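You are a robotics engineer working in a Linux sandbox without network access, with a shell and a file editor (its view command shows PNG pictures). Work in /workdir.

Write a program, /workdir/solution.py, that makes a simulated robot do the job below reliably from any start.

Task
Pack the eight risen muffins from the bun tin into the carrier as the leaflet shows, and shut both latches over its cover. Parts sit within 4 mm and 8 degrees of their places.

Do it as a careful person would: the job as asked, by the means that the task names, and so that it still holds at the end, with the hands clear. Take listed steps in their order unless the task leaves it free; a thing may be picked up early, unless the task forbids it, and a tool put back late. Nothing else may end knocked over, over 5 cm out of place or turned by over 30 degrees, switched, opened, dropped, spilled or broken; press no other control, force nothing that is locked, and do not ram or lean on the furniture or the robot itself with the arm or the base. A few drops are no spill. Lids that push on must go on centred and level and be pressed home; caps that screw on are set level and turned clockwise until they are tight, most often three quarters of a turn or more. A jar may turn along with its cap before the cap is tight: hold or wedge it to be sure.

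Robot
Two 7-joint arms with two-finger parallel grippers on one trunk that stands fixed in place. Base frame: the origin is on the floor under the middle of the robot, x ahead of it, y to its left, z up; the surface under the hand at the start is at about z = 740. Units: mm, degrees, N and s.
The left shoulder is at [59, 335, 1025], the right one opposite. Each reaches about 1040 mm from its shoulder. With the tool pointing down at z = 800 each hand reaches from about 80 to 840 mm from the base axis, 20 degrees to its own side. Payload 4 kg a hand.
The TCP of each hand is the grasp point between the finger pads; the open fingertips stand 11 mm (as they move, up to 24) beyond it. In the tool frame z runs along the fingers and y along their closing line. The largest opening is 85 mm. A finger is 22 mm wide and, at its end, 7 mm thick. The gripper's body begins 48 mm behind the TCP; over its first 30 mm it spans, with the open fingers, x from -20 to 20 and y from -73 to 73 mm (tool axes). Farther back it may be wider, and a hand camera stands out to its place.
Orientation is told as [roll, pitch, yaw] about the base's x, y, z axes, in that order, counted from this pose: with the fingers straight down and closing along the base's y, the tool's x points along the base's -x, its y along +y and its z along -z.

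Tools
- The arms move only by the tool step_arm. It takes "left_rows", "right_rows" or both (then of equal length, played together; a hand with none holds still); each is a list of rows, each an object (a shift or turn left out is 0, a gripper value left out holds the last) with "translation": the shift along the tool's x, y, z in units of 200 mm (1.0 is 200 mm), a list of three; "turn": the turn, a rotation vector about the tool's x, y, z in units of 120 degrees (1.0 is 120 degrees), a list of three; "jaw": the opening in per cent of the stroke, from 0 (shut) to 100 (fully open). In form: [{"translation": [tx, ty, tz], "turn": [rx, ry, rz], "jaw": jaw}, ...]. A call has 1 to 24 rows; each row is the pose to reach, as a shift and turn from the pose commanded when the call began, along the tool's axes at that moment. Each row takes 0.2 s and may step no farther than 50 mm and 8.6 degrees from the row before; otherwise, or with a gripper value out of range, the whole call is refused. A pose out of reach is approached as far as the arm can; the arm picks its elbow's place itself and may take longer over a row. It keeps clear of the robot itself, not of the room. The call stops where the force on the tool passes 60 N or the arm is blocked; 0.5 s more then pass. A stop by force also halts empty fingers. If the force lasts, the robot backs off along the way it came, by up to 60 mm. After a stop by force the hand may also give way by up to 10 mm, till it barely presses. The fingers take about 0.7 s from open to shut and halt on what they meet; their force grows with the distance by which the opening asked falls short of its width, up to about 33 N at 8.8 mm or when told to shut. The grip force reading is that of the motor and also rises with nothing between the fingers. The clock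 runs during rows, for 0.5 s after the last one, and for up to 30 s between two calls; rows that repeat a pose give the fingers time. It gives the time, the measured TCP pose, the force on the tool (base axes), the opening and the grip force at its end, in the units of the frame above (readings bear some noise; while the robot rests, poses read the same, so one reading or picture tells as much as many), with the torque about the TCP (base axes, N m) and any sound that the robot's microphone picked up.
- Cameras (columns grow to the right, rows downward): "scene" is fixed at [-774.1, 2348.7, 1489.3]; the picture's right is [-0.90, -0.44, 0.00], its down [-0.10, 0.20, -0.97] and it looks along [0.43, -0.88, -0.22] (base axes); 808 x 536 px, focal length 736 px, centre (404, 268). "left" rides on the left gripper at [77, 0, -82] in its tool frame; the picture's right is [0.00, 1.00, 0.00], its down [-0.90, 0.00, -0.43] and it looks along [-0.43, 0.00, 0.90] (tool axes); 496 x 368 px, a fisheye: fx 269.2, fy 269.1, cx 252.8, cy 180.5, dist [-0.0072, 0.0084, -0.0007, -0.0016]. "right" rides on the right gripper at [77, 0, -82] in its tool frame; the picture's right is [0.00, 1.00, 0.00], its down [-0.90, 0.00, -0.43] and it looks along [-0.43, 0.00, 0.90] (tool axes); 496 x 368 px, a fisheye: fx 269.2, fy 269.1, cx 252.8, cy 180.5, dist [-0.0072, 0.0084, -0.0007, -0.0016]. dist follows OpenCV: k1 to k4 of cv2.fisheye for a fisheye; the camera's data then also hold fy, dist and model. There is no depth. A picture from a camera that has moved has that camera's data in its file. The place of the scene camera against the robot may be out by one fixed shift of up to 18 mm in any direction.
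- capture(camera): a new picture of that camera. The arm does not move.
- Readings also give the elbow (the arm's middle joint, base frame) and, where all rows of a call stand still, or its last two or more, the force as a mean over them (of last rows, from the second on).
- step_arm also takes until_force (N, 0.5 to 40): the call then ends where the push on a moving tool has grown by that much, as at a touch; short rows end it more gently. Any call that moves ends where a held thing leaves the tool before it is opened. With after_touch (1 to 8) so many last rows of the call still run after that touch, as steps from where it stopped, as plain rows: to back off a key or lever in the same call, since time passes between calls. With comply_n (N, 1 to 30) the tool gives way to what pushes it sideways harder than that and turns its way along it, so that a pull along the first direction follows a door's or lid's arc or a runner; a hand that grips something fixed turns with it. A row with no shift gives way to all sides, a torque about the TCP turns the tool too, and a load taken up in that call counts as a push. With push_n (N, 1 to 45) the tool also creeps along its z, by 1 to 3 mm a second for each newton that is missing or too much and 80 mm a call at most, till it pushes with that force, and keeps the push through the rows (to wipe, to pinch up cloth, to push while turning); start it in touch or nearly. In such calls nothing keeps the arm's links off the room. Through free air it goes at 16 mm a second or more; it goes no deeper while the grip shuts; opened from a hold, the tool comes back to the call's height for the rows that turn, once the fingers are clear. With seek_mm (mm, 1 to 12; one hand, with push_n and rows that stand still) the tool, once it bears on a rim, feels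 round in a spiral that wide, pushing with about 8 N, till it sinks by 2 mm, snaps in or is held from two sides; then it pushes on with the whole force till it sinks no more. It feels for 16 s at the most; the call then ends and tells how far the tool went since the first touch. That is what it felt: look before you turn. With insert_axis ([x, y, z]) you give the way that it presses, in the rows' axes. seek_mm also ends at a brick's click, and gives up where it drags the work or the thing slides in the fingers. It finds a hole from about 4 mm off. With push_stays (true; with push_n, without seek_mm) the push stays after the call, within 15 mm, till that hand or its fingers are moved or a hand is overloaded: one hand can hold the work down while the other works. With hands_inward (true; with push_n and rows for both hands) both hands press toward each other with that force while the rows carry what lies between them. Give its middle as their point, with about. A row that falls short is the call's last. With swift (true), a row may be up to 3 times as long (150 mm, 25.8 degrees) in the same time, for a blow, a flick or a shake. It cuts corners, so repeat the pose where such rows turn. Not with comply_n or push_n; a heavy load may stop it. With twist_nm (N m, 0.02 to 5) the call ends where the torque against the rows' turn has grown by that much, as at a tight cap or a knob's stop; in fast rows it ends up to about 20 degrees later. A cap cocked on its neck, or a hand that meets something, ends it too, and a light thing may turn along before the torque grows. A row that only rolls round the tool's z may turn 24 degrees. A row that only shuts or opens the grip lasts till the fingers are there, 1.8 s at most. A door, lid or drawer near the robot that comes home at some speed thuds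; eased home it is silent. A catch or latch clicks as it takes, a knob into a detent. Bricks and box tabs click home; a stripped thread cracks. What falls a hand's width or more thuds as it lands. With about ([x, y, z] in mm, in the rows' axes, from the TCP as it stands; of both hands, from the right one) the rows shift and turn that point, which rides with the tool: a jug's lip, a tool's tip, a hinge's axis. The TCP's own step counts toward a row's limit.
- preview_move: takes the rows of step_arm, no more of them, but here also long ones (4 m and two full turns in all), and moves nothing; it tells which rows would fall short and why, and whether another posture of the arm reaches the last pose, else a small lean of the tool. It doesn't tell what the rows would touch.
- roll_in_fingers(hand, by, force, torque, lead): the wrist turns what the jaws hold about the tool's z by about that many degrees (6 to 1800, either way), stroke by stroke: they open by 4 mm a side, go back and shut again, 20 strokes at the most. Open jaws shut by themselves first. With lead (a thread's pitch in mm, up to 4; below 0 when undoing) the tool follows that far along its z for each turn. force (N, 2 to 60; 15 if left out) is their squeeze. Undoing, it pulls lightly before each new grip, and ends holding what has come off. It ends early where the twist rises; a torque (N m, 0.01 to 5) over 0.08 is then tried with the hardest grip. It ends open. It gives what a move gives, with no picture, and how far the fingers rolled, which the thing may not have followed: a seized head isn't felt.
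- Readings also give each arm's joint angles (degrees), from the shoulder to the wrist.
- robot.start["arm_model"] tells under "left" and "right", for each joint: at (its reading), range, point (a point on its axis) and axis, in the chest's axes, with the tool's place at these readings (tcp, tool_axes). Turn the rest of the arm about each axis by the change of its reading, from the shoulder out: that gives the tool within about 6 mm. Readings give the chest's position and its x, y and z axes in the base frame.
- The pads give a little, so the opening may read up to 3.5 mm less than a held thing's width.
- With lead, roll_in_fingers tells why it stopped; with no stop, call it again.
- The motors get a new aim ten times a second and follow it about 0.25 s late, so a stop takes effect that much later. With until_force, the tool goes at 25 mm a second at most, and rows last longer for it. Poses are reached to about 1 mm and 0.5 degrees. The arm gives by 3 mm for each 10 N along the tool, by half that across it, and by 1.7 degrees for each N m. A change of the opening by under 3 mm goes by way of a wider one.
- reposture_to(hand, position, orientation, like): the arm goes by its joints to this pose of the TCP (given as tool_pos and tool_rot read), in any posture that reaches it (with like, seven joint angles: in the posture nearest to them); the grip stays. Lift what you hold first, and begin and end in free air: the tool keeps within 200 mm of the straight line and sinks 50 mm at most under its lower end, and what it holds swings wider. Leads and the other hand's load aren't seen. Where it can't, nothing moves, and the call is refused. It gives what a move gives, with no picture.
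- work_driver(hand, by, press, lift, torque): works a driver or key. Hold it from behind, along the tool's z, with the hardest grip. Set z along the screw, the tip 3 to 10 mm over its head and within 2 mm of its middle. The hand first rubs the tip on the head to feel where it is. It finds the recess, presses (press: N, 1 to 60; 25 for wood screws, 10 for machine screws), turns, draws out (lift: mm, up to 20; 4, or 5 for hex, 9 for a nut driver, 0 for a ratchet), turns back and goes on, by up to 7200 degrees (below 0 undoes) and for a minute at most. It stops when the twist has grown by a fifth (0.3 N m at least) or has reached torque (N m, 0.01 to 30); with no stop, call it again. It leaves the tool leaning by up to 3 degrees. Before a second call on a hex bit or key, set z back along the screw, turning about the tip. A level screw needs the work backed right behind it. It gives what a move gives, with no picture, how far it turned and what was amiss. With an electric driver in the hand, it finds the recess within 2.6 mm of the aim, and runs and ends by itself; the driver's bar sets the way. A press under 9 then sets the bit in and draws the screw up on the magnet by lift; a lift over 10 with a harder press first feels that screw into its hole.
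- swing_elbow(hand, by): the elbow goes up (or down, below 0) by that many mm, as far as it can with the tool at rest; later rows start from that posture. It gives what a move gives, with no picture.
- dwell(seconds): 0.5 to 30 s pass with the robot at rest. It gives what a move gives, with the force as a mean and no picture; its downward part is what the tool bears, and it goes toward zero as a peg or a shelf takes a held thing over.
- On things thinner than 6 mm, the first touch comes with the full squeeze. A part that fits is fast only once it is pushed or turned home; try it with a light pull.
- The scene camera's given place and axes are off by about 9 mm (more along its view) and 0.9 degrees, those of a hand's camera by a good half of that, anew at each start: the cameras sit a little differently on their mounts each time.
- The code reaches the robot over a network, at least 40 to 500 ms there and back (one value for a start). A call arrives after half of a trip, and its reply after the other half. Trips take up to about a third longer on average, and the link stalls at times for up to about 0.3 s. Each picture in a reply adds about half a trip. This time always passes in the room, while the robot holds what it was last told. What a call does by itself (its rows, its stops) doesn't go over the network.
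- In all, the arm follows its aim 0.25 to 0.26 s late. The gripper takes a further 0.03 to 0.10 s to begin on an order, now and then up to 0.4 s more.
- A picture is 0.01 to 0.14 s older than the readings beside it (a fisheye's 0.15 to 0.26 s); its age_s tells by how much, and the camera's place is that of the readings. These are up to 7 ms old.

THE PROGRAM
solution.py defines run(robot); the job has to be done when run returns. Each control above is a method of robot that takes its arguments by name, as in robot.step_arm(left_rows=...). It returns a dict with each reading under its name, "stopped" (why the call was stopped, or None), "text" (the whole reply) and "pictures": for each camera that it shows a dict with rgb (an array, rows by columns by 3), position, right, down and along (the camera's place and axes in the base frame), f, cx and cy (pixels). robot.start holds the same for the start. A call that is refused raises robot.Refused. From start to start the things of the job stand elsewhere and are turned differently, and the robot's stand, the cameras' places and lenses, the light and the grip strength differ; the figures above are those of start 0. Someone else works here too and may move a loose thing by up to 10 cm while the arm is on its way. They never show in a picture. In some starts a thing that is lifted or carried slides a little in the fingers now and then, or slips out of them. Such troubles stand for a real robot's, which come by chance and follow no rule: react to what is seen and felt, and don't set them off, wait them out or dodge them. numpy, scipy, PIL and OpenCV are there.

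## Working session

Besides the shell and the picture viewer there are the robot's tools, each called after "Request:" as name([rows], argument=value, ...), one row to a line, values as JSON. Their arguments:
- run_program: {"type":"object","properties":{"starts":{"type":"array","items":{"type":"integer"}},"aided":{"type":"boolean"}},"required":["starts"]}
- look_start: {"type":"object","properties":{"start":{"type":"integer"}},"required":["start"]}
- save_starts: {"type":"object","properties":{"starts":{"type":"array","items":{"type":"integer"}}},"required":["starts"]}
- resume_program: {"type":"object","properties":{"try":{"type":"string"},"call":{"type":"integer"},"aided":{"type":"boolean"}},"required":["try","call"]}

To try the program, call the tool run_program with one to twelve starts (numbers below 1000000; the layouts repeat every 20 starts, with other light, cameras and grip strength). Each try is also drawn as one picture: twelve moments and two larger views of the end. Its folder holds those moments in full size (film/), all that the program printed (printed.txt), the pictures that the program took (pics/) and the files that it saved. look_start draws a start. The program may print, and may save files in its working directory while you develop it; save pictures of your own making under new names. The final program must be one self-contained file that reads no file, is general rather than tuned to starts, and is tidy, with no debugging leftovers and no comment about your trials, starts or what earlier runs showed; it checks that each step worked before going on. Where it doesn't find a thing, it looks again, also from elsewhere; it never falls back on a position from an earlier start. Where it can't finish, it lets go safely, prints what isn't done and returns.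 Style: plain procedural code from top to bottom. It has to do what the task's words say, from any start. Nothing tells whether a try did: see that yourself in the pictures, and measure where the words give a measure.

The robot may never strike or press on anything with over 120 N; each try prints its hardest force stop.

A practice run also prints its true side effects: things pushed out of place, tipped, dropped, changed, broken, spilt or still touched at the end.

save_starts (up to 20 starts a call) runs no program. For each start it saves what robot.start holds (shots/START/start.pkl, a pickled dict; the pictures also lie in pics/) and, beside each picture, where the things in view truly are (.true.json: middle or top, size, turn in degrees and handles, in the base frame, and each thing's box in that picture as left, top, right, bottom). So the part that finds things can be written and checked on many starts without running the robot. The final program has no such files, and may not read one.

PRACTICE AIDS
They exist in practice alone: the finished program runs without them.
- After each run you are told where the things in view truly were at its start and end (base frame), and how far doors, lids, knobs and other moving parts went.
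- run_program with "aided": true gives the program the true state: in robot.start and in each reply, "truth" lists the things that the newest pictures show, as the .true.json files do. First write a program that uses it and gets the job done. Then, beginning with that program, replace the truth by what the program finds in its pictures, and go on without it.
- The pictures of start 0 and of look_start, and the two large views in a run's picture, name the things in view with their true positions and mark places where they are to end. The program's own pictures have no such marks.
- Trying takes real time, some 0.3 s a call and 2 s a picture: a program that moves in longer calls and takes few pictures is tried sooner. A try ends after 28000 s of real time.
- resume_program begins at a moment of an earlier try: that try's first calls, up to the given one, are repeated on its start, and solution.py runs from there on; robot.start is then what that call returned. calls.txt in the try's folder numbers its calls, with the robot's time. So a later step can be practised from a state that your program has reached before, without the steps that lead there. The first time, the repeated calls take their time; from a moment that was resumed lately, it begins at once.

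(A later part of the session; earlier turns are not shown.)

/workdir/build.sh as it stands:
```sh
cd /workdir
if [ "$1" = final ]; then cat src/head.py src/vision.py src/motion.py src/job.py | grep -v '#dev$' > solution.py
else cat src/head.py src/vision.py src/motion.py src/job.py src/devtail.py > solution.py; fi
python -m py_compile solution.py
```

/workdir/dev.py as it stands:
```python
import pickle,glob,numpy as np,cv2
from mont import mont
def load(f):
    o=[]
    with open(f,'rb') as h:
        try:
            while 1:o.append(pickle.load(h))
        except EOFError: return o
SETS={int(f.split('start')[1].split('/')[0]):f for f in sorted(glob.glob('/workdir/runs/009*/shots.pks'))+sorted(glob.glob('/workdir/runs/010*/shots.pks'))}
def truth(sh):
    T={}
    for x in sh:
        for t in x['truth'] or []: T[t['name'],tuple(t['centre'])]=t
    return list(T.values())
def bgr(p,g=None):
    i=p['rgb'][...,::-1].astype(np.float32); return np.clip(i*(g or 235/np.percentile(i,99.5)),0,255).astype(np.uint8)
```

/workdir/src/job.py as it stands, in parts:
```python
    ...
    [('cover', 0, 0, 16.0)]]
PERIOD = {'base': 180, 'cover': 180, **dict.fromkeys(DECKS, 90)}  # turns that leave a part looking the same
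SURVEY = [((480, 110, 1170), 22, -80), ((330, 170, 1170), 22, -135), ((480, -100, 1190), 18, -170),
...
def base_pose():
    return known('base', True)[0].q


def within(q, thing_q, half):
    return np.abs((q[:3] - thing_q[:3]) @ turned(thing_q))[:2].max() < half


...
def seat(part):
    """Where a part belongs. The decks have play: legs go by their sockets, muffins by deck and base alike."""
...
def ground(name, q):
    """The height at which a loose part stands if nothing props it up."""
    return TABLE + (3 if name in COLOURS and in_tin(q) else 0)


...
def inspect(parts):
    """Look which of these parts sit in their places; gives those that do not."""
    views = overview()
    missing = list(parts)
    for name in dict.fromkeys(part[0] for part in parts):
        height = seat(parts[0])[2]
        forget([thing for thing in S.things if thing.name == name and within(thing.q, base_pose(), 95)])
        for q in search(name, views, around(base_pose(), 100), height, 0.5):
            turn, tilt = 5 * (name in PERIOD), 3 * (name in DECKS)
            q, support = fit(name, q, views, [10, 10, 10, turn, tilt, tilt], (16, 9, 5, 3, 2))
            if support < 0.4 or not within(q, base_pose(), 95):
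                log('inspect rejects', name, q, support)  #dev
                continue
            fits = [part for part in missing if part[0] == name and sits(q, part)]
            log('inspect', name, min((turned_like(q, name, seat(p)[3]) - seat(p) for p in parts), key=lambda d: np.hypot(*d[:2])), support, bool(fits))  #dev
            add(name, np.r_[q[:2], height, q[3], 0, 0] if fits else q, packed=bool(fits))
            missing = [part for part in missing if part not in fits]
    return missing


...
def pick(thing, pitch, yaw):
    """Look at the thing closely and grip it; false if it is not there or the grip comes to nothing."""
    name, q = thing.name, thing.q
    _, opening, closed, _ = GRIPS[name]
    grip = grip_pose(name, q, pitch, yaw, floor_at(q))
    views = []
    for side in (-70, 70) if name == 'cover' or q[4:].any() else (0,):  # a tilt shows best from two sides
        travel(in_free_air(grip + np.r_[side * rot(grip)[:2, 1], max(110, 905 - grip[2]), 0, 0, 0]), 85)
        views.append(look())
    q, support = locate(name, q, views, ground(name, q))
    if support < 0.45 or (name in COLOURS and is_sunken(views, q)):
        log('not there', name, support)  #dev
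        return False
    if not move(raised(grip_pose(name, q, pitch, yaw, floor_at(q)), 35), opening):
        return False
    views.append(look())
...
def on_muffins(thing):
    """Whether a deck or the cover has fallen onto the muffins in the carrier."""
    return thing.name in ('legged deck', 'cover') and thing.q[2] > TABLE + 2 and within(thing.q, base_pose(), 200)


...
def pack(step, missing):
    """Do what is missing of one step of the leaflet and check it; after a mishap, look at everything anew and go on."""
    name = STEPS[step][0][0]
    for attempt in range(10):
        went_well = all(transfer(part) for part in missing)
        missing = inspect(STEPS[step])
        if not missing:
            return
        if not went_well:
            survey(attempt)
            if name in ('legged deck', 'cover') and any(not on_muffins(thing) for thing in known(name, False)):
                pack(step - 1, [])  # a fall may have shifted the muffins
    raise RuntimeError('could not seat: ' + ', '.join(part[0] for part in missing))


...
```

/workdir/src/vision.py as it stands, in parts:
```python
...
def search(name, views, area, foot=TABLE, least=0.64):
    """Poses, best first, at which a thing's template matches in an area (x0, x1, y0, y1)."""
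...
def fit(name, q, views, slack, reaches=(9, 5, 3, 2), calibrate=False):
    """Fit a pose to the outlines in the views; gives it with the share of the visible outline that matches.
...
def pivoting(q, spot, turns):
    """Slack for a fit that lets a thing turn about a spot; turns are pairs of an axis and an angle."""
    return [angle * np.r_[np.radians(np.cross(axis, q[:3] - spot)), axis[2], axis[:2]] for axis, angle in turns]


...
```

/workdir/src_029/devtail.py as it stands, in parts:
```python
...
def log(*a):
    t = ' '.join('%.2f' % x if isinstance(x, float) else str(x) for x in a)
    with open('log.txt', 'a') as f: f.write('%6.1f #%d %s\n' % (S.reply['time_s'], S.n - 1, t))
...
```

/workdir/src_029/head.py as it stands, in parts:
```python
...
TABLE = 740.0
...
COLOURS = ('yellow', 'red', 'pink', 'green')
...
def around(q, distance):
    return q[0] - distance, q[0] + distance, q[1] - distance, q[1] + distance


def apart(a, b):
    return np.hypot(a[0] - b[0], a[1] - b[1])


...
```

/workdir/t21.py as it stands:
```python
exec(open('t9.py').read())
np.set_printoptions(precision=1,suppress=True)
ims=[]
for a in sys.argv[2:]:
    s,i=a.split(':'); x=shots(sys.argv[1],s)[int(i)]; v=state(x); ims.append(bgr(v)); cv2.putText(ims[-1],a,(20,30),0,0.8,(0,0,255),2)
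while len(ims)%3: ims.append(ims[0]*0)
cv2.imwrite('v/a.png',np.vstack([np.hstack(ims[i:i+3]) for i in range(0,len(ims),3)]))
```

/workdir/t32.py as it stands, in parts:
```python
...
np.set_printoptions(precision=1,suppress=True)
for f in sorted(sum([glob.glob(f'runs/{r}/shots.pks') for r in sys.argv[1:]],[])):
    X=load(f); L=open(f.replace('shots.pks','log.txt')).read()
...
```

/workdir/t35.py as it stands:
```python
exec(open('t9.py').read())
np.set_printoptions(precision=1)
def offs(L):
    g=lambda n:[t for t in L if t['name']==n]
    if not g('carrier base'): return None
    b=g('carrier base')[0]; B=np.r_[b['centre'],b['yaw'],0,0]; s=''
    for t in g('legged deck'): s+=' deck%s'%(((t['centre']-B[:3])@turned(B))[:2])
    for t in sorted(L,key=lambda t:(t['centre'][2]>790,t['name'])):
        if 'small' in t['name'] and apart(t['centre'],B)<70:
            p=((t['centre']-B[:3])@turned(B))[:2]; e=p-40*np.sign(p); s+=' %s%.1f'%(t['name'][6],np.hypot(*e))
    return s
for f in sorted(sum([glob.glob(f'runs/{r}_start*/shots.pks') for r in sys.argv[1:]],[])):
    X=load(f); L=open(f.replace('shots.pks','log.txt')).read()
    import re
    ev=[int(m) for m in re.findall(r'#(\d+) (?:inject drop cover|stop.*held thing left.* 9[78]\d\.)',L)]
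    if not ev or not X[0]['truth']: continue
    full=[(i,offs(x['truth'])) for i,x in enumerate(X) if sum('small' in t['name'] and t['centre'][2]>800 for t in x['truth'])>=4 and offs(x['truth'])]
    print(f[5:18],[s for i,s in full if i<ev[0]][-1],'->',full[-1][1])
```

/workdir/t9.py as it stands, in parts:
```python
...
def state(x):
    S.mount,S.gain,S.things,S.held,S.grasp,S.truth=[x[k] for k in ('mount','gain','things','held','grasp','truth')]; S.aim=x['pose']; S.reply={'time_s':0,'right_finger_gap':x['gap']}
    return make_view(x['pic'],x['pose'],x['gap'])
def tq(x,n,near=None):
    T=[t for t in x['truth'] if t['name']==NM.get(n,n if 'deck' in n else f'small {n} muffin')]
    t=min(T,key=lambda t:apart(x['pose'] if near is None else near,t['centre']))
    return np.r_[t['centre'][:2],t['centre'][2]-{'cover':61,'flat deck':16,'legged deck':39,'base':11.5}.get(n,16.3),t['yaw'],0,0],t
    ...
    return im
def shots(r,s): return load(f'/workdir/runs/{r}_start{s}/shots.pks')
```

```bash
cd /workdir && sed -n 73,156p runs/032_start235/log.txt | grep -v "things\|found\|truth\|track" | cut -c1-130;  python t21.py 032 235:73 235:86 235:88 235:90 235:91 235:96
```

```text
 369.2 #47 inject drop legged deck [0. 0. 0. 0. 0. 0.]
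 378.7 #48 inject lies ('legged deck', 506.0, -167.0, 794.0, 6)
 383.0 #49 inspect legged deck [  2.1 -10.7   7.4   0.2  -6.1   0.6] 0.98 False
 392.8 #49 straighten [ 20.  57. -64.  35.  35.  88.  46. 388.] [ 37.  48.   9.  37. -27.  87.  68. 393.]
 448.2 #58 pick legged deck (5, -92) [-0.1 -0.4  0.1  0.  -0.1  0. ] propped
 535.0 #68 inspect yellow [-0.5 -0.5 -0.9  0.   0.   0. ] 1.00 True
 535.0 #68 inspect yellow [-0.9  2.3 -0.6  0.   0.   0. ] 1.00 True
 535.0 #68 inspect red [-1.8  2.4  0.1  0.   0.   0. ] 0.95 False
 535.0 #68 inspect red [ 1.2 -1.3 -0.6  0.   0.   0. ] 0.94 True
 545.6 #70 pick red (0, -90) [-0.  -3.2 -6.8  0.   0.   0. ] propped
 555.7 #71 grasp [-0.  -0.1 -1.1] [0. 0. 0.] 0.37
 561.2 #72 grasp [-0.   0.2 -1.9] [0. 0. 0.] 0.42
 565.1 #72 touch red [ 0.7 -0.5  1.3  0.1 -0.  -0.2] True
 579.0 #74 inspect yellow [-0.5 -0.5 -0.6  0.   0.   0. ] 0.99 True
 579.0 #74 inspect yellow [-1.   2.3 -0.5  0.   0.   0. ] 1.00 True
 579.0 #74 inspect red [ 0.2  2.8 -0.3  0.   0.   0. ] 0.95 False
 579.0 #74 inspect red [ 1.3 -1.2 -0.5  0.   0.   0. ] 0.96 True
 589.4 #76 pick red (0, -105) [-0.7 -3.1 -6.4  0.   0.   0. ] propped
 599.1 #77 grasp [-0.1  0.1 -2.3] [0. 0. 0.] 0.31
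 604.3 #78 grasp [-0.1  0.1 -2.5] [0. 0. 0.] 0.36
 607.9 #78 touch red [ 0.2  0.6  1.6 -0.1 -0.1  0.2] False
 620.5 #80 inspect yellow [-0.4 -0.6 -0.9  0.   0.   0. ] 1.00 True
 620.5 #80 inspect yellow [-0.8  2.1 -0.8  0.   0.   0. ] 1.00 True
 620.5 #80 inspect red [-0.1  3.8 -0.   0.   0.   0. ] 0.92 False
 620.5 #80 inspect red [ 1.4 -1.3 -0.6  0.   0.   0. ] 0.96 True
 630.8 #82 pick red (0, -90) [-0.2  0.   0.6  0.   0.   0. ] propped
 640.6 #83 grasp [0.1 0.2 0. ] [0. 0. 0.] 0.81
 646.0 #84 grasp [ 0.  -0.2  0.5] [0. 0. 0.] 0.81
 649.7 #84 touch red [ 0.  -0.8  1.7 -0.1 -0.  -0.3] False
 662.6 #86 inspect yellow [ 0.7 -2.9 -1.3  0.   0.   0. ] 0.98 False
 662.6 #86 inspect yellow [-0.3  0.5 -1.1  0.   0.   0. ] 0.97 True
 662.6 #86 inspect red [ 0.1 -0.8 -0.6  0.   0.   0. ] 0.95 True
 662.6 #86 inspect red [ 2.5 -2.8 -1.6  0.   0.   0. ] 0.94 False
 671.2 #88 pick yellow (0, -135) [-2.1 -2.  -5.4  0.   0.   0. ] propped
 680.1 #89 grasp [-0.   0.1 -2.1] [0. 0. 0.] 0.60
 685.6 #90 grasp [-0.1  0.1 -2.6] [0. 0. 0.] 0.78
 689.3 #90 touch yellow [-0.5 -0.5  2.5 -0.1  0.   0. ] False
 699.0 #91 inject lies ('small yellow muffin', 547.0, -123.0, 767.0, 12)
 701.6 #92 pick red (0, -60) [1.1 0.5 0.8 0.  0.  0. ] propped
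 710.4 #93 grasp [ 0.1  0.3 -0. ] [0. 0. 0.] 0.79
 715.9 #94 grasp [0.  0.2 0.5] [0. 0. 0.] 0.74
 719.5 #94 touch red [ 0.1  0.   0.7  0.3 -0.1 -0.2] False
 730.5 #95 inject lies ('small yellow muffin', 546.0, -123.0, 767.0, 12)
 734.7 #96 inspect yellow [0.  0.3 3.6 0.  0.  0. ] 0.99 True
 734.7 #96 inspect yellow [-0.5  1.4 -0.1  0.   0.   0. ] 0.98 True
```

View /workdir/v/a.png

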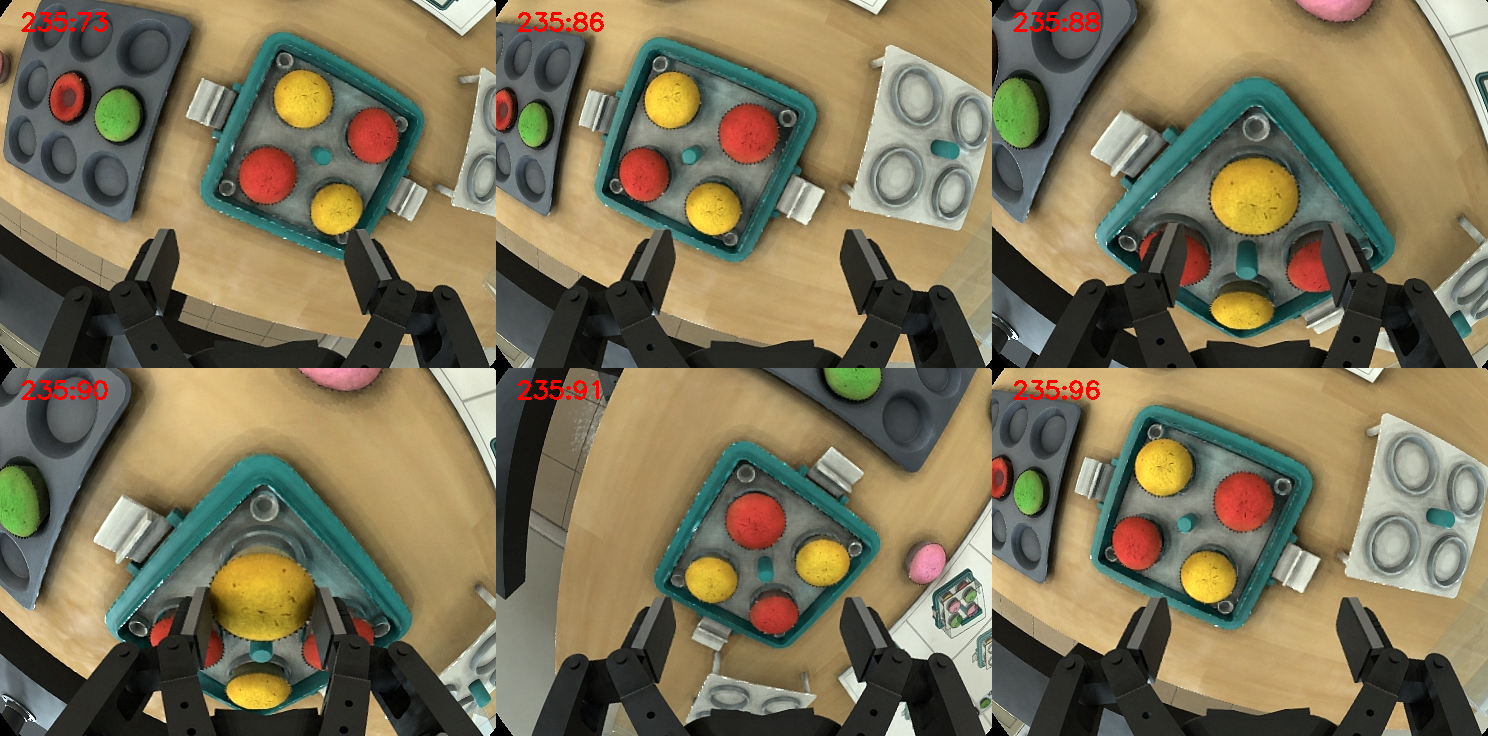

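```bash
cd /workdir && cat > t36.py <<'EOF'
exec(open('t9.py').read())
import re
np.set_printoptions(precision=1,suppress=True)
R={}
for f in sorted(sum([glob.glob(f'runs/{r}/shots.pks') for r in sys.argv[2:]],[])):
    X=load(f); L=open(f.replace('shots.pks','log.txt')).read()
    for e,name in dict.fromkeys(re.findall(r'#(\d+) inspect (yellow|red|pink|green)',L)):
        e=int(e); V=[state(X[e-1]),state(X[e])]; part=[p for st in STEPS for p in st if p[0]==name][0]; h=seat(part)[2]
        for q in search(name,V,around(base_pose(),100),h,0.5):
            q,s=fit(name,q,V,[10,10,10,0,0,0],(16,9,5,3,2))
            if s<0.4: continue
            spot=put([0,0,26],q); sl=np.array([*np.eye(6)[:3]*10,*pivoting(q,spot,zip(np.eye(3),(float(sys.argv[1]),)*2+(0,)))]).T
            q2,s2=fit(name,q,V,sl,(3,2,2))
            t=None
            if X[e]['truth']:
                try: t=tq(X[e],name,q)[1]
                except ValueError: pass
            tilt=np.hypot(*q2[4:])
            if t and (t['tilt']>2 or t['centre'][2] not in (763,812)): print(f[5:17],e,name,'true',t['tilt'],t['centre'][2],'dz %.1f %.1f tilt %.1f'%(q[2]-h,q2[2]-h,tilt),q2[4:])
            else: R.setdefault(name,[]).append((q[2]-h,q2[2]-h,tilt))
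for k,v in R.items(): print(k,len(v),*np.percentile(v,[0,50,95,100],axis=0).T)
EOF
python t36.py 15 '032_start235' '031*' '029_start210' '026*' '030_start220'
```

```text
029_start210 29 yellow true 10 771.0 dz 7.9 8.3 tilt 11.5 [-10.8   4. ]
029_start210 51 yellow true 14 771.0 dz 7.4 7.1 tilt 14.2 [-13.3   5.1]
029_start210 73 yellow true 10 771.0 dz 6.0 6.8 tilt 10.9 [-10.3   3.5]
029_start210 117 yellow true 1 764.0 dz -0.3 -0.1 tilt 1.8 [1.7 0.5]
029_start210 117 red true 4 765.0 dz 1.3 1.5 tilt 3.8 [ 2.7 -2.6]
029_start210 125 yellow true 1 764.0 dz -0.5 -0.4 tilt 1.4 [1.3 0.3]
029_start210 125 red true 4 765.0 dz 0.7 0.8 tilt 4.2 [ 3.6 -2.1]
029_start210 133 yellow true 1 764.0 dz -0.1 -0.3 tilt 2.7 [ 1.6 -2.2]
029_start210 133 red true 4 765.0 dz 2.1 2.4 tilt 4.9 [ 3.2 -3.7]
029_start210 141 yellow true 1 764.0 dz -0.4 -0.2 tilt 1.4 [0.8 1.1]
029_start210 141 red true 4 765.0 dz 0.9 1.7 tilt 7.1 [ 4.3 -5.6]
029_start210 149 yellow true 1 764.0 dz 0.4 0.6 tilt 1.0 [0.8 0.6]
029_start210 149 red true 4 765.0 dz 1.6 2.0 tilt 4.3 [ 2.8 -3.3]
030_start220 19 yellow true 20 771.0 dz 6.8 8.4 tilt 18.2 [18.2 -0.9]
030_start220 30 yellow true 23 771.0 dz 6.4 7.4 tilt 22.6 [22.   5.1]
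032_start235 96 yellow true 12 767.0 dz 3.6 4.2 tilt 12.1 [ 9.4 -7.6]
yellow 61 [-2.  -0.8  0.2  0.4] [-1.8 -0.7  0.3  0.4] [0.4 2.3 3.7 4.2]
red 50 [-2.6 -0.1  1.2  1.4] [-2.8  0.2  1.4  1.6] [0.4 2.9 5.  5.4]
pink 44 [-3.6 -1.8 -0.6 -0. ] [-3.2 -1.7 -0.4 -0. ] [0.1 2.9 5.9 7. ]
green 43 [-2.7 -0.6  0.8  1.4] [-2.4 -0.8  0.4  1.5] [0.1 2.7 6.  6.5]
```

```bash
cd /workdir && python - <<'EOF'
p='src/job.py'; s=open(p).read()
def rep(a,b):
    global s
    assert s.count(a)==1,a
    s=s.replace(a,b)
rep('''                log('inspect rejects', name, q, support)  #dev
                continue
''','''                log('inspect rejects', name, q, support)  #dev
                continue
            if name in COLOURS:  # it may stand askew on its ring
                askew = fit(name, q, views, [20, 20, 10, 0, 15, 15], (3, 2, 2))[0]
                q = askew if np.hypot(*askew[4:]) > 8 else q
''')
rep('''    for side in (-70, 70) if name == 'cover' or q[4:].any() else (0,):  # a tilt shows best from two sides
''','''    unsure = name == 'cover' or q[2] != ground(name, q)  # height and tilt show best from two sides
    for side in (-70, 70) if unsure else (0,):
''')
rep('''    return thing.name in ('legged deck', 'cover') and thing.q[2] > TABLE + 2 and within(thing.q, base_pose(), 200)
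''','''    return thing.name in TOPS and apart(thing.q, base_pose()) < (260 if thing.q[2] > TABLE else 165)
''')
rep("if name in ('legged deck', 'cover') and any(","if name in TOPS and any(")
rep('''PERIOD = {''','''TOPS = ('legged deck', 'cover')  # the parts that go over muffins
PERIOD = {''')
open(p,'w').write(s)
EOF
sh build.sh; sed -i 's/q2,s2=fit(name,q,V,sl,(3,2,2))/q2,s2=fit(name,q,V,[20,20,10,0,15,15],(3,2,2))/' t36.py;  python t36.py 15 '032_start235' '031*' '026*' '030_start220'; cat src/inject2.py >> solution.py && echo "WHICH = {'cover':2,'legged deck':2}" >> solution.py
```

```text
030_start220 19 yellow true 20 771.0 dz 6.8 8.4 tilt 18.3 [18.2 -0.9]
030_start220 30 yellow true 23 771.0 dz 6.4 7.4 tilt 22.6 [22.   5.1]
032_start235 96 yellow true 12 767.0 dz 3.6 4.2 tilt 12.1 [ 9.4 -7.6]
yellow 53 [-2.  -0.8  0.2  0.4] [-1.8 -0.7  0.3  0.4] [0.4 2.2 3.7 4.1]
red 50 [-2.6 -0.1  1.2  1.4] [-2.9  0.1  1.4  1.6] [0.3 3.  5.1 5.4]
pink 44 [-3.6 -1.8 -0.6 -0. ] [-3.2 -1.6 -0.4 -0.1] [0.1 2.9 5.9 6.9]
green 43 [-2.7 -0.6  0.8  1.4] [-2.4 -0.8  0.4  1.5] [0.1 2.7 6.  6.5]
```

Request:
run_program(starts=[202,204,211,235,238,239], aided=true)

```text
start 202: the program ran to its end; ended at 1311 s after 700 calls; force stops 0; side effects: none; picture: runs/033_start202/film.png
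truly, at the start (base frame, mm): carrier base middle [468.0, -202.0, 751.0], turned -110.0 degrees; flat deck middle [335.0, -457.0, 756.0], turned -93.0 degrees; legged deck middle [525.0, -433.0, 779.0], turned -91.0 degrees; small red muffin middle [347.0, 65.0, 759.0], turned -35.0 degrees; small yellow muffin middle [590.0, 17.0, 756.0], turned -66.0 degrees; small red muffin middle [562.0, 100.0, 756.0], turned -176.0 degrees; small yellow muffin middle [634.0, 213.0, 756.0], turned 50.0 degrees; small green muffin middle [347.0, 138.0, 759.0], turned -7.0 degrees; small pink muffin middle [347.0, -8.0, 759.0], turned 78.0 degrees; small green muffin middle [420.0, -8.0, 759.0], turned 125.0 degrees; small pink muffin middle [445.0, 247.0, 756.0], turned 117.0 degrees; carrier cover middle [433.0, -679.0, 801.0], turned -1.0 degrees; sunken muffin middle [420.0, 65.0, 755.0], turned 12.0 degrees; bun tin middle [420.0, 65.0, 748.0], turned -90.0 degrees; carrier left latch middle [508.0, -95.0, 755.0], turned to 65.0 degrees (shut 0.0, open 65.0); carrier right latch middle [429.0, -310.0, 755.0], turned to 65.0 degrees (shut 0.0, open 65.0)
truly, at the end (base frame, mm): carrier base middle [469.0, -200.0, 751.0], turned -110.0 degrees; flat deck middle [469.0, -200.0, 760.0], turned -20.0 degrees; legged deck middle [468.0, -200.0, 786.0], turned -20.0 degrees; small red muffin middle [445.0, -149.0, 763.0], turned -53.0 degrees; small yellow muffin middle [417.0, -223.0, 763.0], turned -85.0 degrees; small red muffin middle [492.0, -251.0, 763.0], turned -151.0 degrees; small yellow muffin middle [519.0, -176.0, 763.0], turned 30.0 degrees; small green muffin middle [491.0, -251.0, 812.0], turned -56.0 degrees; small pink muffin middle [419.0, -224.0,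 812.0], turned 58.0 degrees; small green muffin middle [445.0, -149.0, 812.0], turned 103.0 degrees; small pink muffin middle [518.0, -176.0, 812.0], turned 79.0 degrees; carrier cover middle [469.0, -200.0, 817.0], turned 70.0 degrees; carrier right latch middle [434.0, -294.0, 763.0], turned to 0.1 degrees (shut 0.0, open 65.0); carrier left latch middle [503.0, -107.0, 763.0], turned to 0.0 degrees (shut 0.0, open 65.0); carrier leaflet middle [752.0, -203.0, 873.0], turned -93.0 degrees; sunken muffin middle [420.0, 65.0, 755.0], turned 12.0 degrees
truly, parts that move: carrier left latch turns from 0 (shut) to 65 (open) degrees: 65 at the start, 0 to 65 on the way, 0 at the end; carrier right latch turns from 0 (shut) to 65 (open) degrees: 65 at the start, 0.1 to 65 on the way, 0.1 at the end
Done: the muffins are packed and both latches are shut.

start 204: the program ran to its end; ended at 1094 s after 595 calls; force stops 0; side effects: none; picture: runs/033_start204/film.png
truly, at the start (base frame, mm): carrier base middle [440.0, -133.0, 751.0], turned -97.0 degrees; flat deck middle [294.0, -423.0, 756.0], turned -82.0 degrees; legged deck middle [484.0, -374.0, 779.0], turned -86.0 degrees; small red muffin middle [297.0, 115.0, 759.0], turned -35.0 degrees; small yellow muffin middle [370.0, 188.0, 759.0], turned 40.0 degrees; small red muffin middle [527.0, 31.0, 756.0], turned 107.0 degrees; small yellow muffin middle [443.0, 115.0, 759.0], turned 106.0 degrees; small green muffin middle [387.0, 311.0, 756.0], turned 136.0 degrees; small pink muffin middle [276.0, 257.0, 756.0], turned -136.0 degrees; small green muffin middle [276.0, -240.0, 756.0], turned -166.0 degrees; small pink muffin middle [497.0, 251.0, 757.0], turned -133.0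 degrees; carrier cover middle [354.0, -647.0, 801.0], turned 19.0 degrees; carrier left latch middle [454.0, -20.0, 755.0], turned to 65.0 degrees (shut 0.0, open 65.0); sunken muffin middle [370.0, 115.0, 755.0], turned 12.0 degrees; bun tin middle [370.0, 115.0, 748.0], turned -90.0 degrees; carrier right latch middle [426.0, -247.0, 755.0], turned to 65.0 degrees (shut 0.0, open 65.0)
truly, at the end (base frame, mm): carrier base middle [440.0, -135.0, 751.0], turned -97.0 degrees; flat deck middle [440.0, -136.0, 760.0], turned -7.0 degrees; legged deck middle [440.0, -135.0, 786.0], turned -7.0 degrees; small red muffin middle [475.0, -180.0, 763.0], turned -42.0 degrees; small yellow muffin middle [484.0, -101.0, 763.0], turned 3.0 degrees; small red muffin middle [406.0, -91.0, 763.0], turned 116.0 degrees; small yellow muffin middle [395.0, -170.0, 763.0], turned 98.0 degrees; small green muffin middle [474.0, -178.0, 812.0], turned 97.0 degrees; small pink muffin middle [485.0, -101.0, 812.0], turned 172.0 degrees; small green muffin middle [405.0, -91.0, 812.0], turned 172.0 degrees; small pink muffin middle [398.0, -169.0, 812.0], turned -157.0 degrees; carrier cover middle [440.0, -134.0, 817.0], turned 82.0 degrees; carrier right latch middle [427.0, -234.0, 763.0], turned to 0.1 degrees (shut 0.0, open 65.0); carrier left latch middle [453.0, -36.0, 763.0], turned to 0.0 degrees (shut 0.0, open 65.0); carrier leaflet middle [706.0, -164.0, 873.0], turned -88.0 degrees; folded blue t-shirt middle [542.0, 521.0, 771.0], turned -89.0 degrees
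truly, parts that move: carrier left latch turns from 0 (shut) to 65 (open) degrees: 65 at the start, 0 to 65 on the way, 0 at the end; carrier right latch turns from 0 (shut) to 65 (open) degrees: 65 at the start, 0.1 to 65 on the way, 0.1 at the end
Done: the muffins are packed and both latches are shut.

start 211: the program ran to its end; ended at 1038 s after 565 calls; force stops 0; side effects: none; picture: runs/033_start211/film.png
truly, at the start (base frame, mm): carrier base middle [432.0, -122.0, 751.0], turned 84.0 degrees; flat deck middle [335.0, -353.0, 756.0], turned -88.0 degrees; legged deck middle [536.0, -345.0, 779.0], turned -89.0 degrees; small red muffin middle [347.0, 165.0, 759.0], turned -35.0 degrees; small yellow muffin middle [463.0, 350.0, 756.0], turned 40.0 degrees; small red muffin middle [614.0, 141.0, 756.0], turned -11.0 degrees; small yellow muffin middle [493.0, 165.0, 759.0], turned 106.0 degrees; small green muffin middle [284.0, 346.0, 756.0], turned 153.0 degrees; small pink muffin middle [347.0, 92.0, 759.0], turned 78.0 degrees; small green muffin middle [575.0, 44.0, 756.0], turned 71.0 degrees; small pink muffin middle [591.0, 241.0, 756.0], turned 158.0 degrees; carrier cover middle [514.0, -593.0, 801.0], turned 123.0 degrees; sunken muffin middle [420.0, 165.0, 755.0], turned 12.0 degrees; bun tin middle [420.0, 165.0, 748.0], turned -90.0 degrees; carrier left latch middle [420.0, -236.0, 755.0], turned to 65.0 degrees (shut 0.0, open 65.0); carrier right latch middle [444.0, -8.0, 755.0], turned to 65.0 degrees (shut 0.0, open 65.0)
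truly, at the end (base frame, mm): carrier base middle [432.0, -120.0, 751.0], turned 84.0 degrees; flat deck middle [432.0, -120.0, 760.0], turned -7.0 degrees; legged deck middle [432.0, -120.0, 786.0], turned 83.0 degrees; small red muffin middle [397.0, -76.0, 763.0], turned -84.0 degrees; small yellow muffin middle [476.0, -85.0, 763.0], turned 18.0 degrees; small red muffin middle [467.0, -164.0, 763.0], turned -34.0 degrees; small yellow muffin middle [388.0, -155.0, 763.0], turned 97.0 degrees; small green muffin middle [467.0, -164.0, 812.0], turned 101.0 degrees; small pink muffin middle [389.0, -155.0, 812.0], turned 42.0 degrees; small green muffin middle [399.0, -76.0, 812.0], turned 79.0 degrees; small pink muffin middle [476.0, -87.0, 812.0], turned 138.0 degrees; carrier cover middle [432.0, -120.0, 817.0], turned -96.0 degrees; carrier left latch middle [420.0, -219.0, 763.0], turned to 0.1 degrees (shut 0.0, open 65.0); carrier right latch middle [443.0, -21.0, 763.0], turned to 0.0 degrees (shut 0.0, open 65.0); carrier leaflet middle [770.0, -136.0, 873.0], turned -97.0 degrees; folded blue t-shirt middle [592.0, 571.0, 771.0], turned -89.0 degrees
truly, parts that move: carrier left latch turns from 0 (shut) to 65 (open) degrees: 65 at the start, 0.1 to 65 on the way, 0.1 at the end; carrier right latch turns from 0 (shut) to 65 (open) degrees: 65 at the start, 0 to 65 on the way, 0 at the end
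Done: the muffins are packed and both latches are shut.

start 235: the program ran to its end; ended at 1637 s after 791 calls; force stops 0; side effects: none; picture: runs/033_start235/film.png
truly, at the start (base frame, mm): carrier base middle [505.0, -161.0, 751.0], turned -93.0 degrees; flat deck middle [397.0, -384.0, 756.0], turned -80.0 degrees; legged deck middle [605.0, -377.0, 779.0], turned 99.0 degrees; small red muffin middle [397.0, 115.0, 759.0], turned -35.0 degrees; small yellow muffin middle [351.0, 299.0, 756.0], turned -10.0 degrees; small red muffin middle [639.0, 49.0, 756.0], turned -173.0 degrees; small yellow muffin middle [335.0, -64.0, 756.0], turned -21.0 degrees; small green muffin middle [656.0, 161.0, 756.0], turned -120.0 degrees; small pink muffin middle [670.0, -62.0, 756.0], turned -96.0 degrees; small green muffin middle [470.0, 42.0, 759.0], turned 125.0 degrees; small pink muffin middle [474.0, 287.0, 756.0], turned -9.0 degrees; carrier cover middle [495.0, -640.0, 801.0], turned 164.0 degrees; sunken muffin middle [470.0, 115.0, 755.0], turned 12.0 degrees; bun tin middle [470.0, 115.0, 748.0], turned -90.0 degrees; carrier right latch middle [499.0, -276.0, 755.0], turned to 65.0 degrees (shut 0.0, open 65.0); carrier left latch middle [510.0, -47.0, 755.0], turned to 65.0 degrees (shut 0.0, open 65.0)
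truly, at the end (base frame, mm): carrier base middle [504.0, -160.0, 751.0], turned -93.0 degrees; flat deck middle [505.0, -160.0, 760.0], turned -3.0 degrees; legged deck middle [505.0, -159.0, 786.0], turned 87.0 degrees; small red muffin middle [542.0, -202.0, 763.0], turned -37.0 degrees; small yellow muffin middle [547.0, -123.0, 763.0], turned -59.0 degrees; small red muffin middle [468.0, -118.0, 763.0], turned -159.0 degrees; small yellow muffin middle [463.0, -198.0, 763.0], turned -54.0 degrees; small green muffin middle [540.0, -200.0, 812.0], turned -130.0 degrees; small pink muffin middle [463.0, -197.0, 812.0], turned -87.0 degrees; small green muffin middle [469.0, -116.0, 812.0], turned 34.0 degrees; small pink muffin middle [547.0, -121.0, 812.0], turned -48.0 degrees; carrier cover middle [504.0, -161.0, 817.0], turned -93.0 degrees; carrier right latch middle [498.0, -259.0, 763.0], turned to 0.1 degrees (shut 0.0, open 65.0); carrier left latch middle [510.0, -61.0, 763.0], turned to 0.0 degrees (shut 0.0, open 65.0); carrier leaflet middle [813.0, -72.0, 873.0], turned -90.0 degrees
truly, parts that move: carrier right latch turns from 0 (shut) to 65 (open) degrees: 65 at the start, 0.1 to 65 on the way, 0.1 at the end; carrier left latch turns from 0 (shut) to 65 (open) degrees: 65 at the start, 0 to 65 on the way, 0 at the end
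Done: the muffins are packed and both latches are shut.

start 238: the program ran to its end; ended at 1965 s after 979 calls; force stops 0; side effects: none; picture: runs/033_start238/film.png
truly, at the start (base frame, mm): carrier base middle [391.0, -266.0, 751.0], turned -163.0 degrees; flat deck middle [349.0, -489.0, 756.0], turned -95.0 degrees; legged deck middle [543.0, -486.0, 779.0], turned -87.0 degrees; small red muffin middle [347.0, 15.0, 759.0], turned -35.0 degrees; small yellow muffin middle [589.0, -52.0, 756.0], turned 120.0 degrees; small red muffin middle [581.0, 58.0, 756.0], turned -82.0 degrees; small yellow muffin middle [296.0, 195.0, 756.0], turned 44.0 degrees; small green muffin middle [347.0, 88.0, 759.0], turned -7.0 degrees; small pink muffin middle [588.0, -274.0, 756.0], turned 54.0 degrees; small green muffin middle [420.0, -58.0, 759.0], turned 125.0 degrees; small pink muffin middle [550.0, 198.0, 756.0], turned 149.0 degrees; carrier cover middle [441.0, -706.0, 801.0], turned 97.0 degrees; carrier left latch middle [500.0, -233.0, 755.0], turned to 65.0 degrees (shut 0.0, open 65.0); sunken muffin middle [420.0, 15.0, 755.0], turned 12.0 degrees; carrier right latch middle [281.0, -299.0, 755.0], turned to 65.0 degrees (shut 0.0, open 65.0); bun tin middle [420.0, 15.0, 748.0], turned -90.0 degrees
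truly, at the end (base frame, mm): carrier base middle [389.0, -263.0, 751.0], turned -163.0 degrees; flat deck middle [390.0, -263.0, 760.0], turned -74.0 degrees; legged deck middle [389.0, -262.0, 786.0], turned -74.0 degrees; small red muffin middle [417.0, -213.0, 763.0], turned -64.0 degrees; small yellow muffin middle [343.0, -235.0, 763.0], turned 117.0 degrees; small red muffin middle [363.0, -310.0, 763.0], turned -63.0 degrees; small yellow muffin middle [439.0, -289.0, 763.0], turned -16.0 degrees; small green muffin middle [362.0, -312.0, 812.0], turned -46.0 degrees; small pink muffin middle [341.0, -234.0, 812.0], turned 65.0 degrees; small green muffin middle [416.0, -213.0, 812.0], turned 112.0 degrees; small pink muffin middle [438.0, -291.0, 812.0], turned 143.0 degrees; carrier cover middle [388.0, -262.0, 817.0], turned -163.0 degrees; carrier right latch middle [294.0, -291.0, 763.0], turned to 0.1 degrees (shut 0.0, open 65.0); carrier left latch middle [485.0, -234.0, 763.0], turned to 0.0 degrees (shut 0.0, open 65.0); sunken muffin middle [420.0, 15.0, 755.0], turned 12.0 degrees; bun tin middle [420.0, 15.0, 748.0], turned -90.0 degrees
truly, parts that move: carrier left latch turns from 0 (shut) to 65 (open) degrees: 65 at the start, 0 to 65 on the way, 0 at the end; carrier right latch turns from 0 (shut) to 65 (open) degrees: 65 at the start, 0.1 to 65 on the way, 0.1 at the end
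Done: the muffins are packed and both latches are shut.

start 239: the program ran to its end; ended at 1369 s after 698 calls; force stops 0; side effects: none; picture: runs/033_start239/film.png
truly, at the start (base frame, mm): carrier base middle [439.0, -279.0, 751.0], turned -10.0 degrees; flat deck middle [307.0, -512.0, 756.0], turned -93.0 degrees; legged deck middle [507.0, -502.0, 779.0], turned -80.0 degrees; small red muffin middle [297.0, 15.0, 759.0], turned -35.0 degrees; small yellow muffin middle [550.0, -71.0, 756.0], turned -68.0 degrees; small red muffin middle [443.0, -58.0, 759.0], turned 31.0 degrees; small yellow muffin middle [443.0, 15.0, 759.0], turned 106.0 degrees; small green muffin middle [376.0, 181.0, 756.0], turned 13.0 degrees; small pink muffin middle [261.0, -167.0, 756.0], turned 103.0 degrees; small green muffin middle [370.0, -58.0, 759.0], turned 125.0 degrees; small pink muffin middle [613.0, 87.0, 756.0], turned -47.0 degrees; carrier cover middle [432.0, -764.0, 801.0], turned 156.0 degrees; sunken muffin middle [370.0, 15.0, 755.0], turned 12.0 degrees; bun tin middle [370.0, 15.0, 748.0], turned -90.0 degrees; carrier right latch middle [551.0, -300.0, 755.0], turned to 65.0 degrees (shut 0.0, open 65.0); carrier leaflet middle [715.0, -273.0, 873.0], turned -90.0 degrees
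truly, at the end (base frame, mm): carrier base middle [441.0, -279.0, 751.0], turned -10.0 degrees; flat deck middle [440.0, -278.0, 760.0], turned -10.0 degrees; legged deck middle [440.0, -278.0, 786.0], turned -10.0 degrees; small red muffin middle [487.0, -247.0, 763.0], turned -45.0 degrees; small yellow muffin middle [473.0, -325.0, 763.0], turned -93.0 degrees; small red muffin middle [394.0, -310.0, 763.0], turned 21.0 degrees; small yellow muffin middle [408.0, -233.0, 763.0], turned 97.0 degrees; small green muffin middle [486.0, -247.0, 812.0], turned -27.0 degrees; small pink muffin middle [473.0, -324.0, 812.0], turned 55.0 degrees; small green muffin middle [394.0, -311.0, 812.0], turned 93.0 degrees; small pink muffin middle [408.0, -233.0, 812.0], turned -71.0 degrees; carrier cover middle [440.0, -279.0, 817.0], turned 170.0 degrees; carrier right latch middle [539.0, -297.0, 763.0], turned to 0.1 degrees (shut 0.0, open 65.0); carrier leaflet middle [715.0, -273.0, 873.0], turned -90.0 degrees; carrier left latch middle [343.0, -261.0, 763.0], turned to 0.0 degrees (shut 0.0, open 65.0); folded blue t-shirt middle [542.0, 421.0, 771.0], turned -89.0 degrees
truly, parts that move: carrier right latch turns from 0 (shut) to 65 (open) degrees: 65 at the start, 0.1 to 65 on the way, 0.1 at the end; carrier left latch turns from 0 (shut) to 65 (open) degrees: 65 at the start, 0 to 65 on the way, 0 at the end
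Done: the muffins are packed and both latches are shut.
```

```bash
cd /workdir; ls; wc -l src/*.py; cat build.sh; python t35.py 033 2>&1 | tail -40
```

```text
__pycache__
ba.py
build.sh
c1.py
dev.py
ev.py
ev2.py
kin.py
lib0.py
mont.py
mounts.pkl
pics
proto.py
proto_lib.py
runs
shots
sol_016.py
sol_017.py
sol_020.py
sol_021.py
sol_026.py
sol_031.py
solution.py
src
src_029
src_old
start0
summ.py
t1.py
t10.py
t11.py
t12.py
t13.py
t14.py
t15.py
t16.py
t17.py
t18.py
t19.py
t2.py
t20.py
t21.py
t22.py
t23.py
t24.py
t25.py
t26.py
t27.py
t28.py
t29.py
t3.py
t30.py
t31.py
t32.py
t33.py
t34.py
t35.py
t36.py
t4.py
t5.py
t6.py
t7.py
t8.py
t9.py
up.py
v
vis0.py
   41 src/collect.py
   32 src/devtail.py
   88 src/head.py
   26 src/inject.py
   34 src/inject2.py
  596 src/job.py
  210 src/motion.py
   25 src/rp.py
  283 src/vision.py
 1335 total
cd /workdir
if [ "$1" = final ]; then cat src/head.py src/vision.py src/motion.py src/job.py | grep -v '#dev$' > solution.py
else cat src/head.py src/vision.py src/motion.py src/job.py src/devtail.py > solution.py; fi
python -m py_compile solution.py
033_start202/  deck[0. 0.] r0.9 r1.2 y0.9 y0.3 g0.3 g0.3 p0.3 p0.3 ->  deck[ 0.3 -0.9] r0.3 r0.9 y1.2 y1.3 g1.9 g0.3 p1.3 p2.3
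033_start204/  deck[2.  0.2] r1.4 r1.0 y1.0 y1.2 g1.2 g1.6 p1.9 p2.2 ->  deck[0. 0.] r0.5 r1.0 y1.0 y0.5 g1.8 g0.6 p0.9 p2.7
033_start211/  deck[-0.9 -1.1] r0.6 r1.1 y1.6 y0.4 g1.4 g2.6 p1.0 p2.1 ->  deck[0. 0.] r0.6 r0.6 y0.6 y0.6 g0.6 g2.6 p1.1 p2.6
033_start235/  deck[0.9 1.1] r1.0 r1.9 y1.3 y0.2 g1.0 g2.2 p1.5 p1.3 ->  deck[-1.1  0.9] r0.2 r1.9 y1.3 y1.0 g2.8 g3.5 p1.3 p1.5
033_start238/  deck[0. 0.] r0.4 r1.1 y3.3 y0.6 g0.4 g0.6 p1.6 p1.4 ->  deck[-0.3 -1. ] r1.4 r3.0 y4.2 y0.6 g1.0 g0.4 p3.1 p1.7
033_start239/  deck[ 0.2 -1. ] r1.5 r0.6 y0.6 y1.4 g1.5 g0.8 p0.8 p0.6 ->  deck[-1.2  0.8] r0.6 r1.6 y0.6 y0.6 g1.4 g0.8 p1.4 p0.6
```

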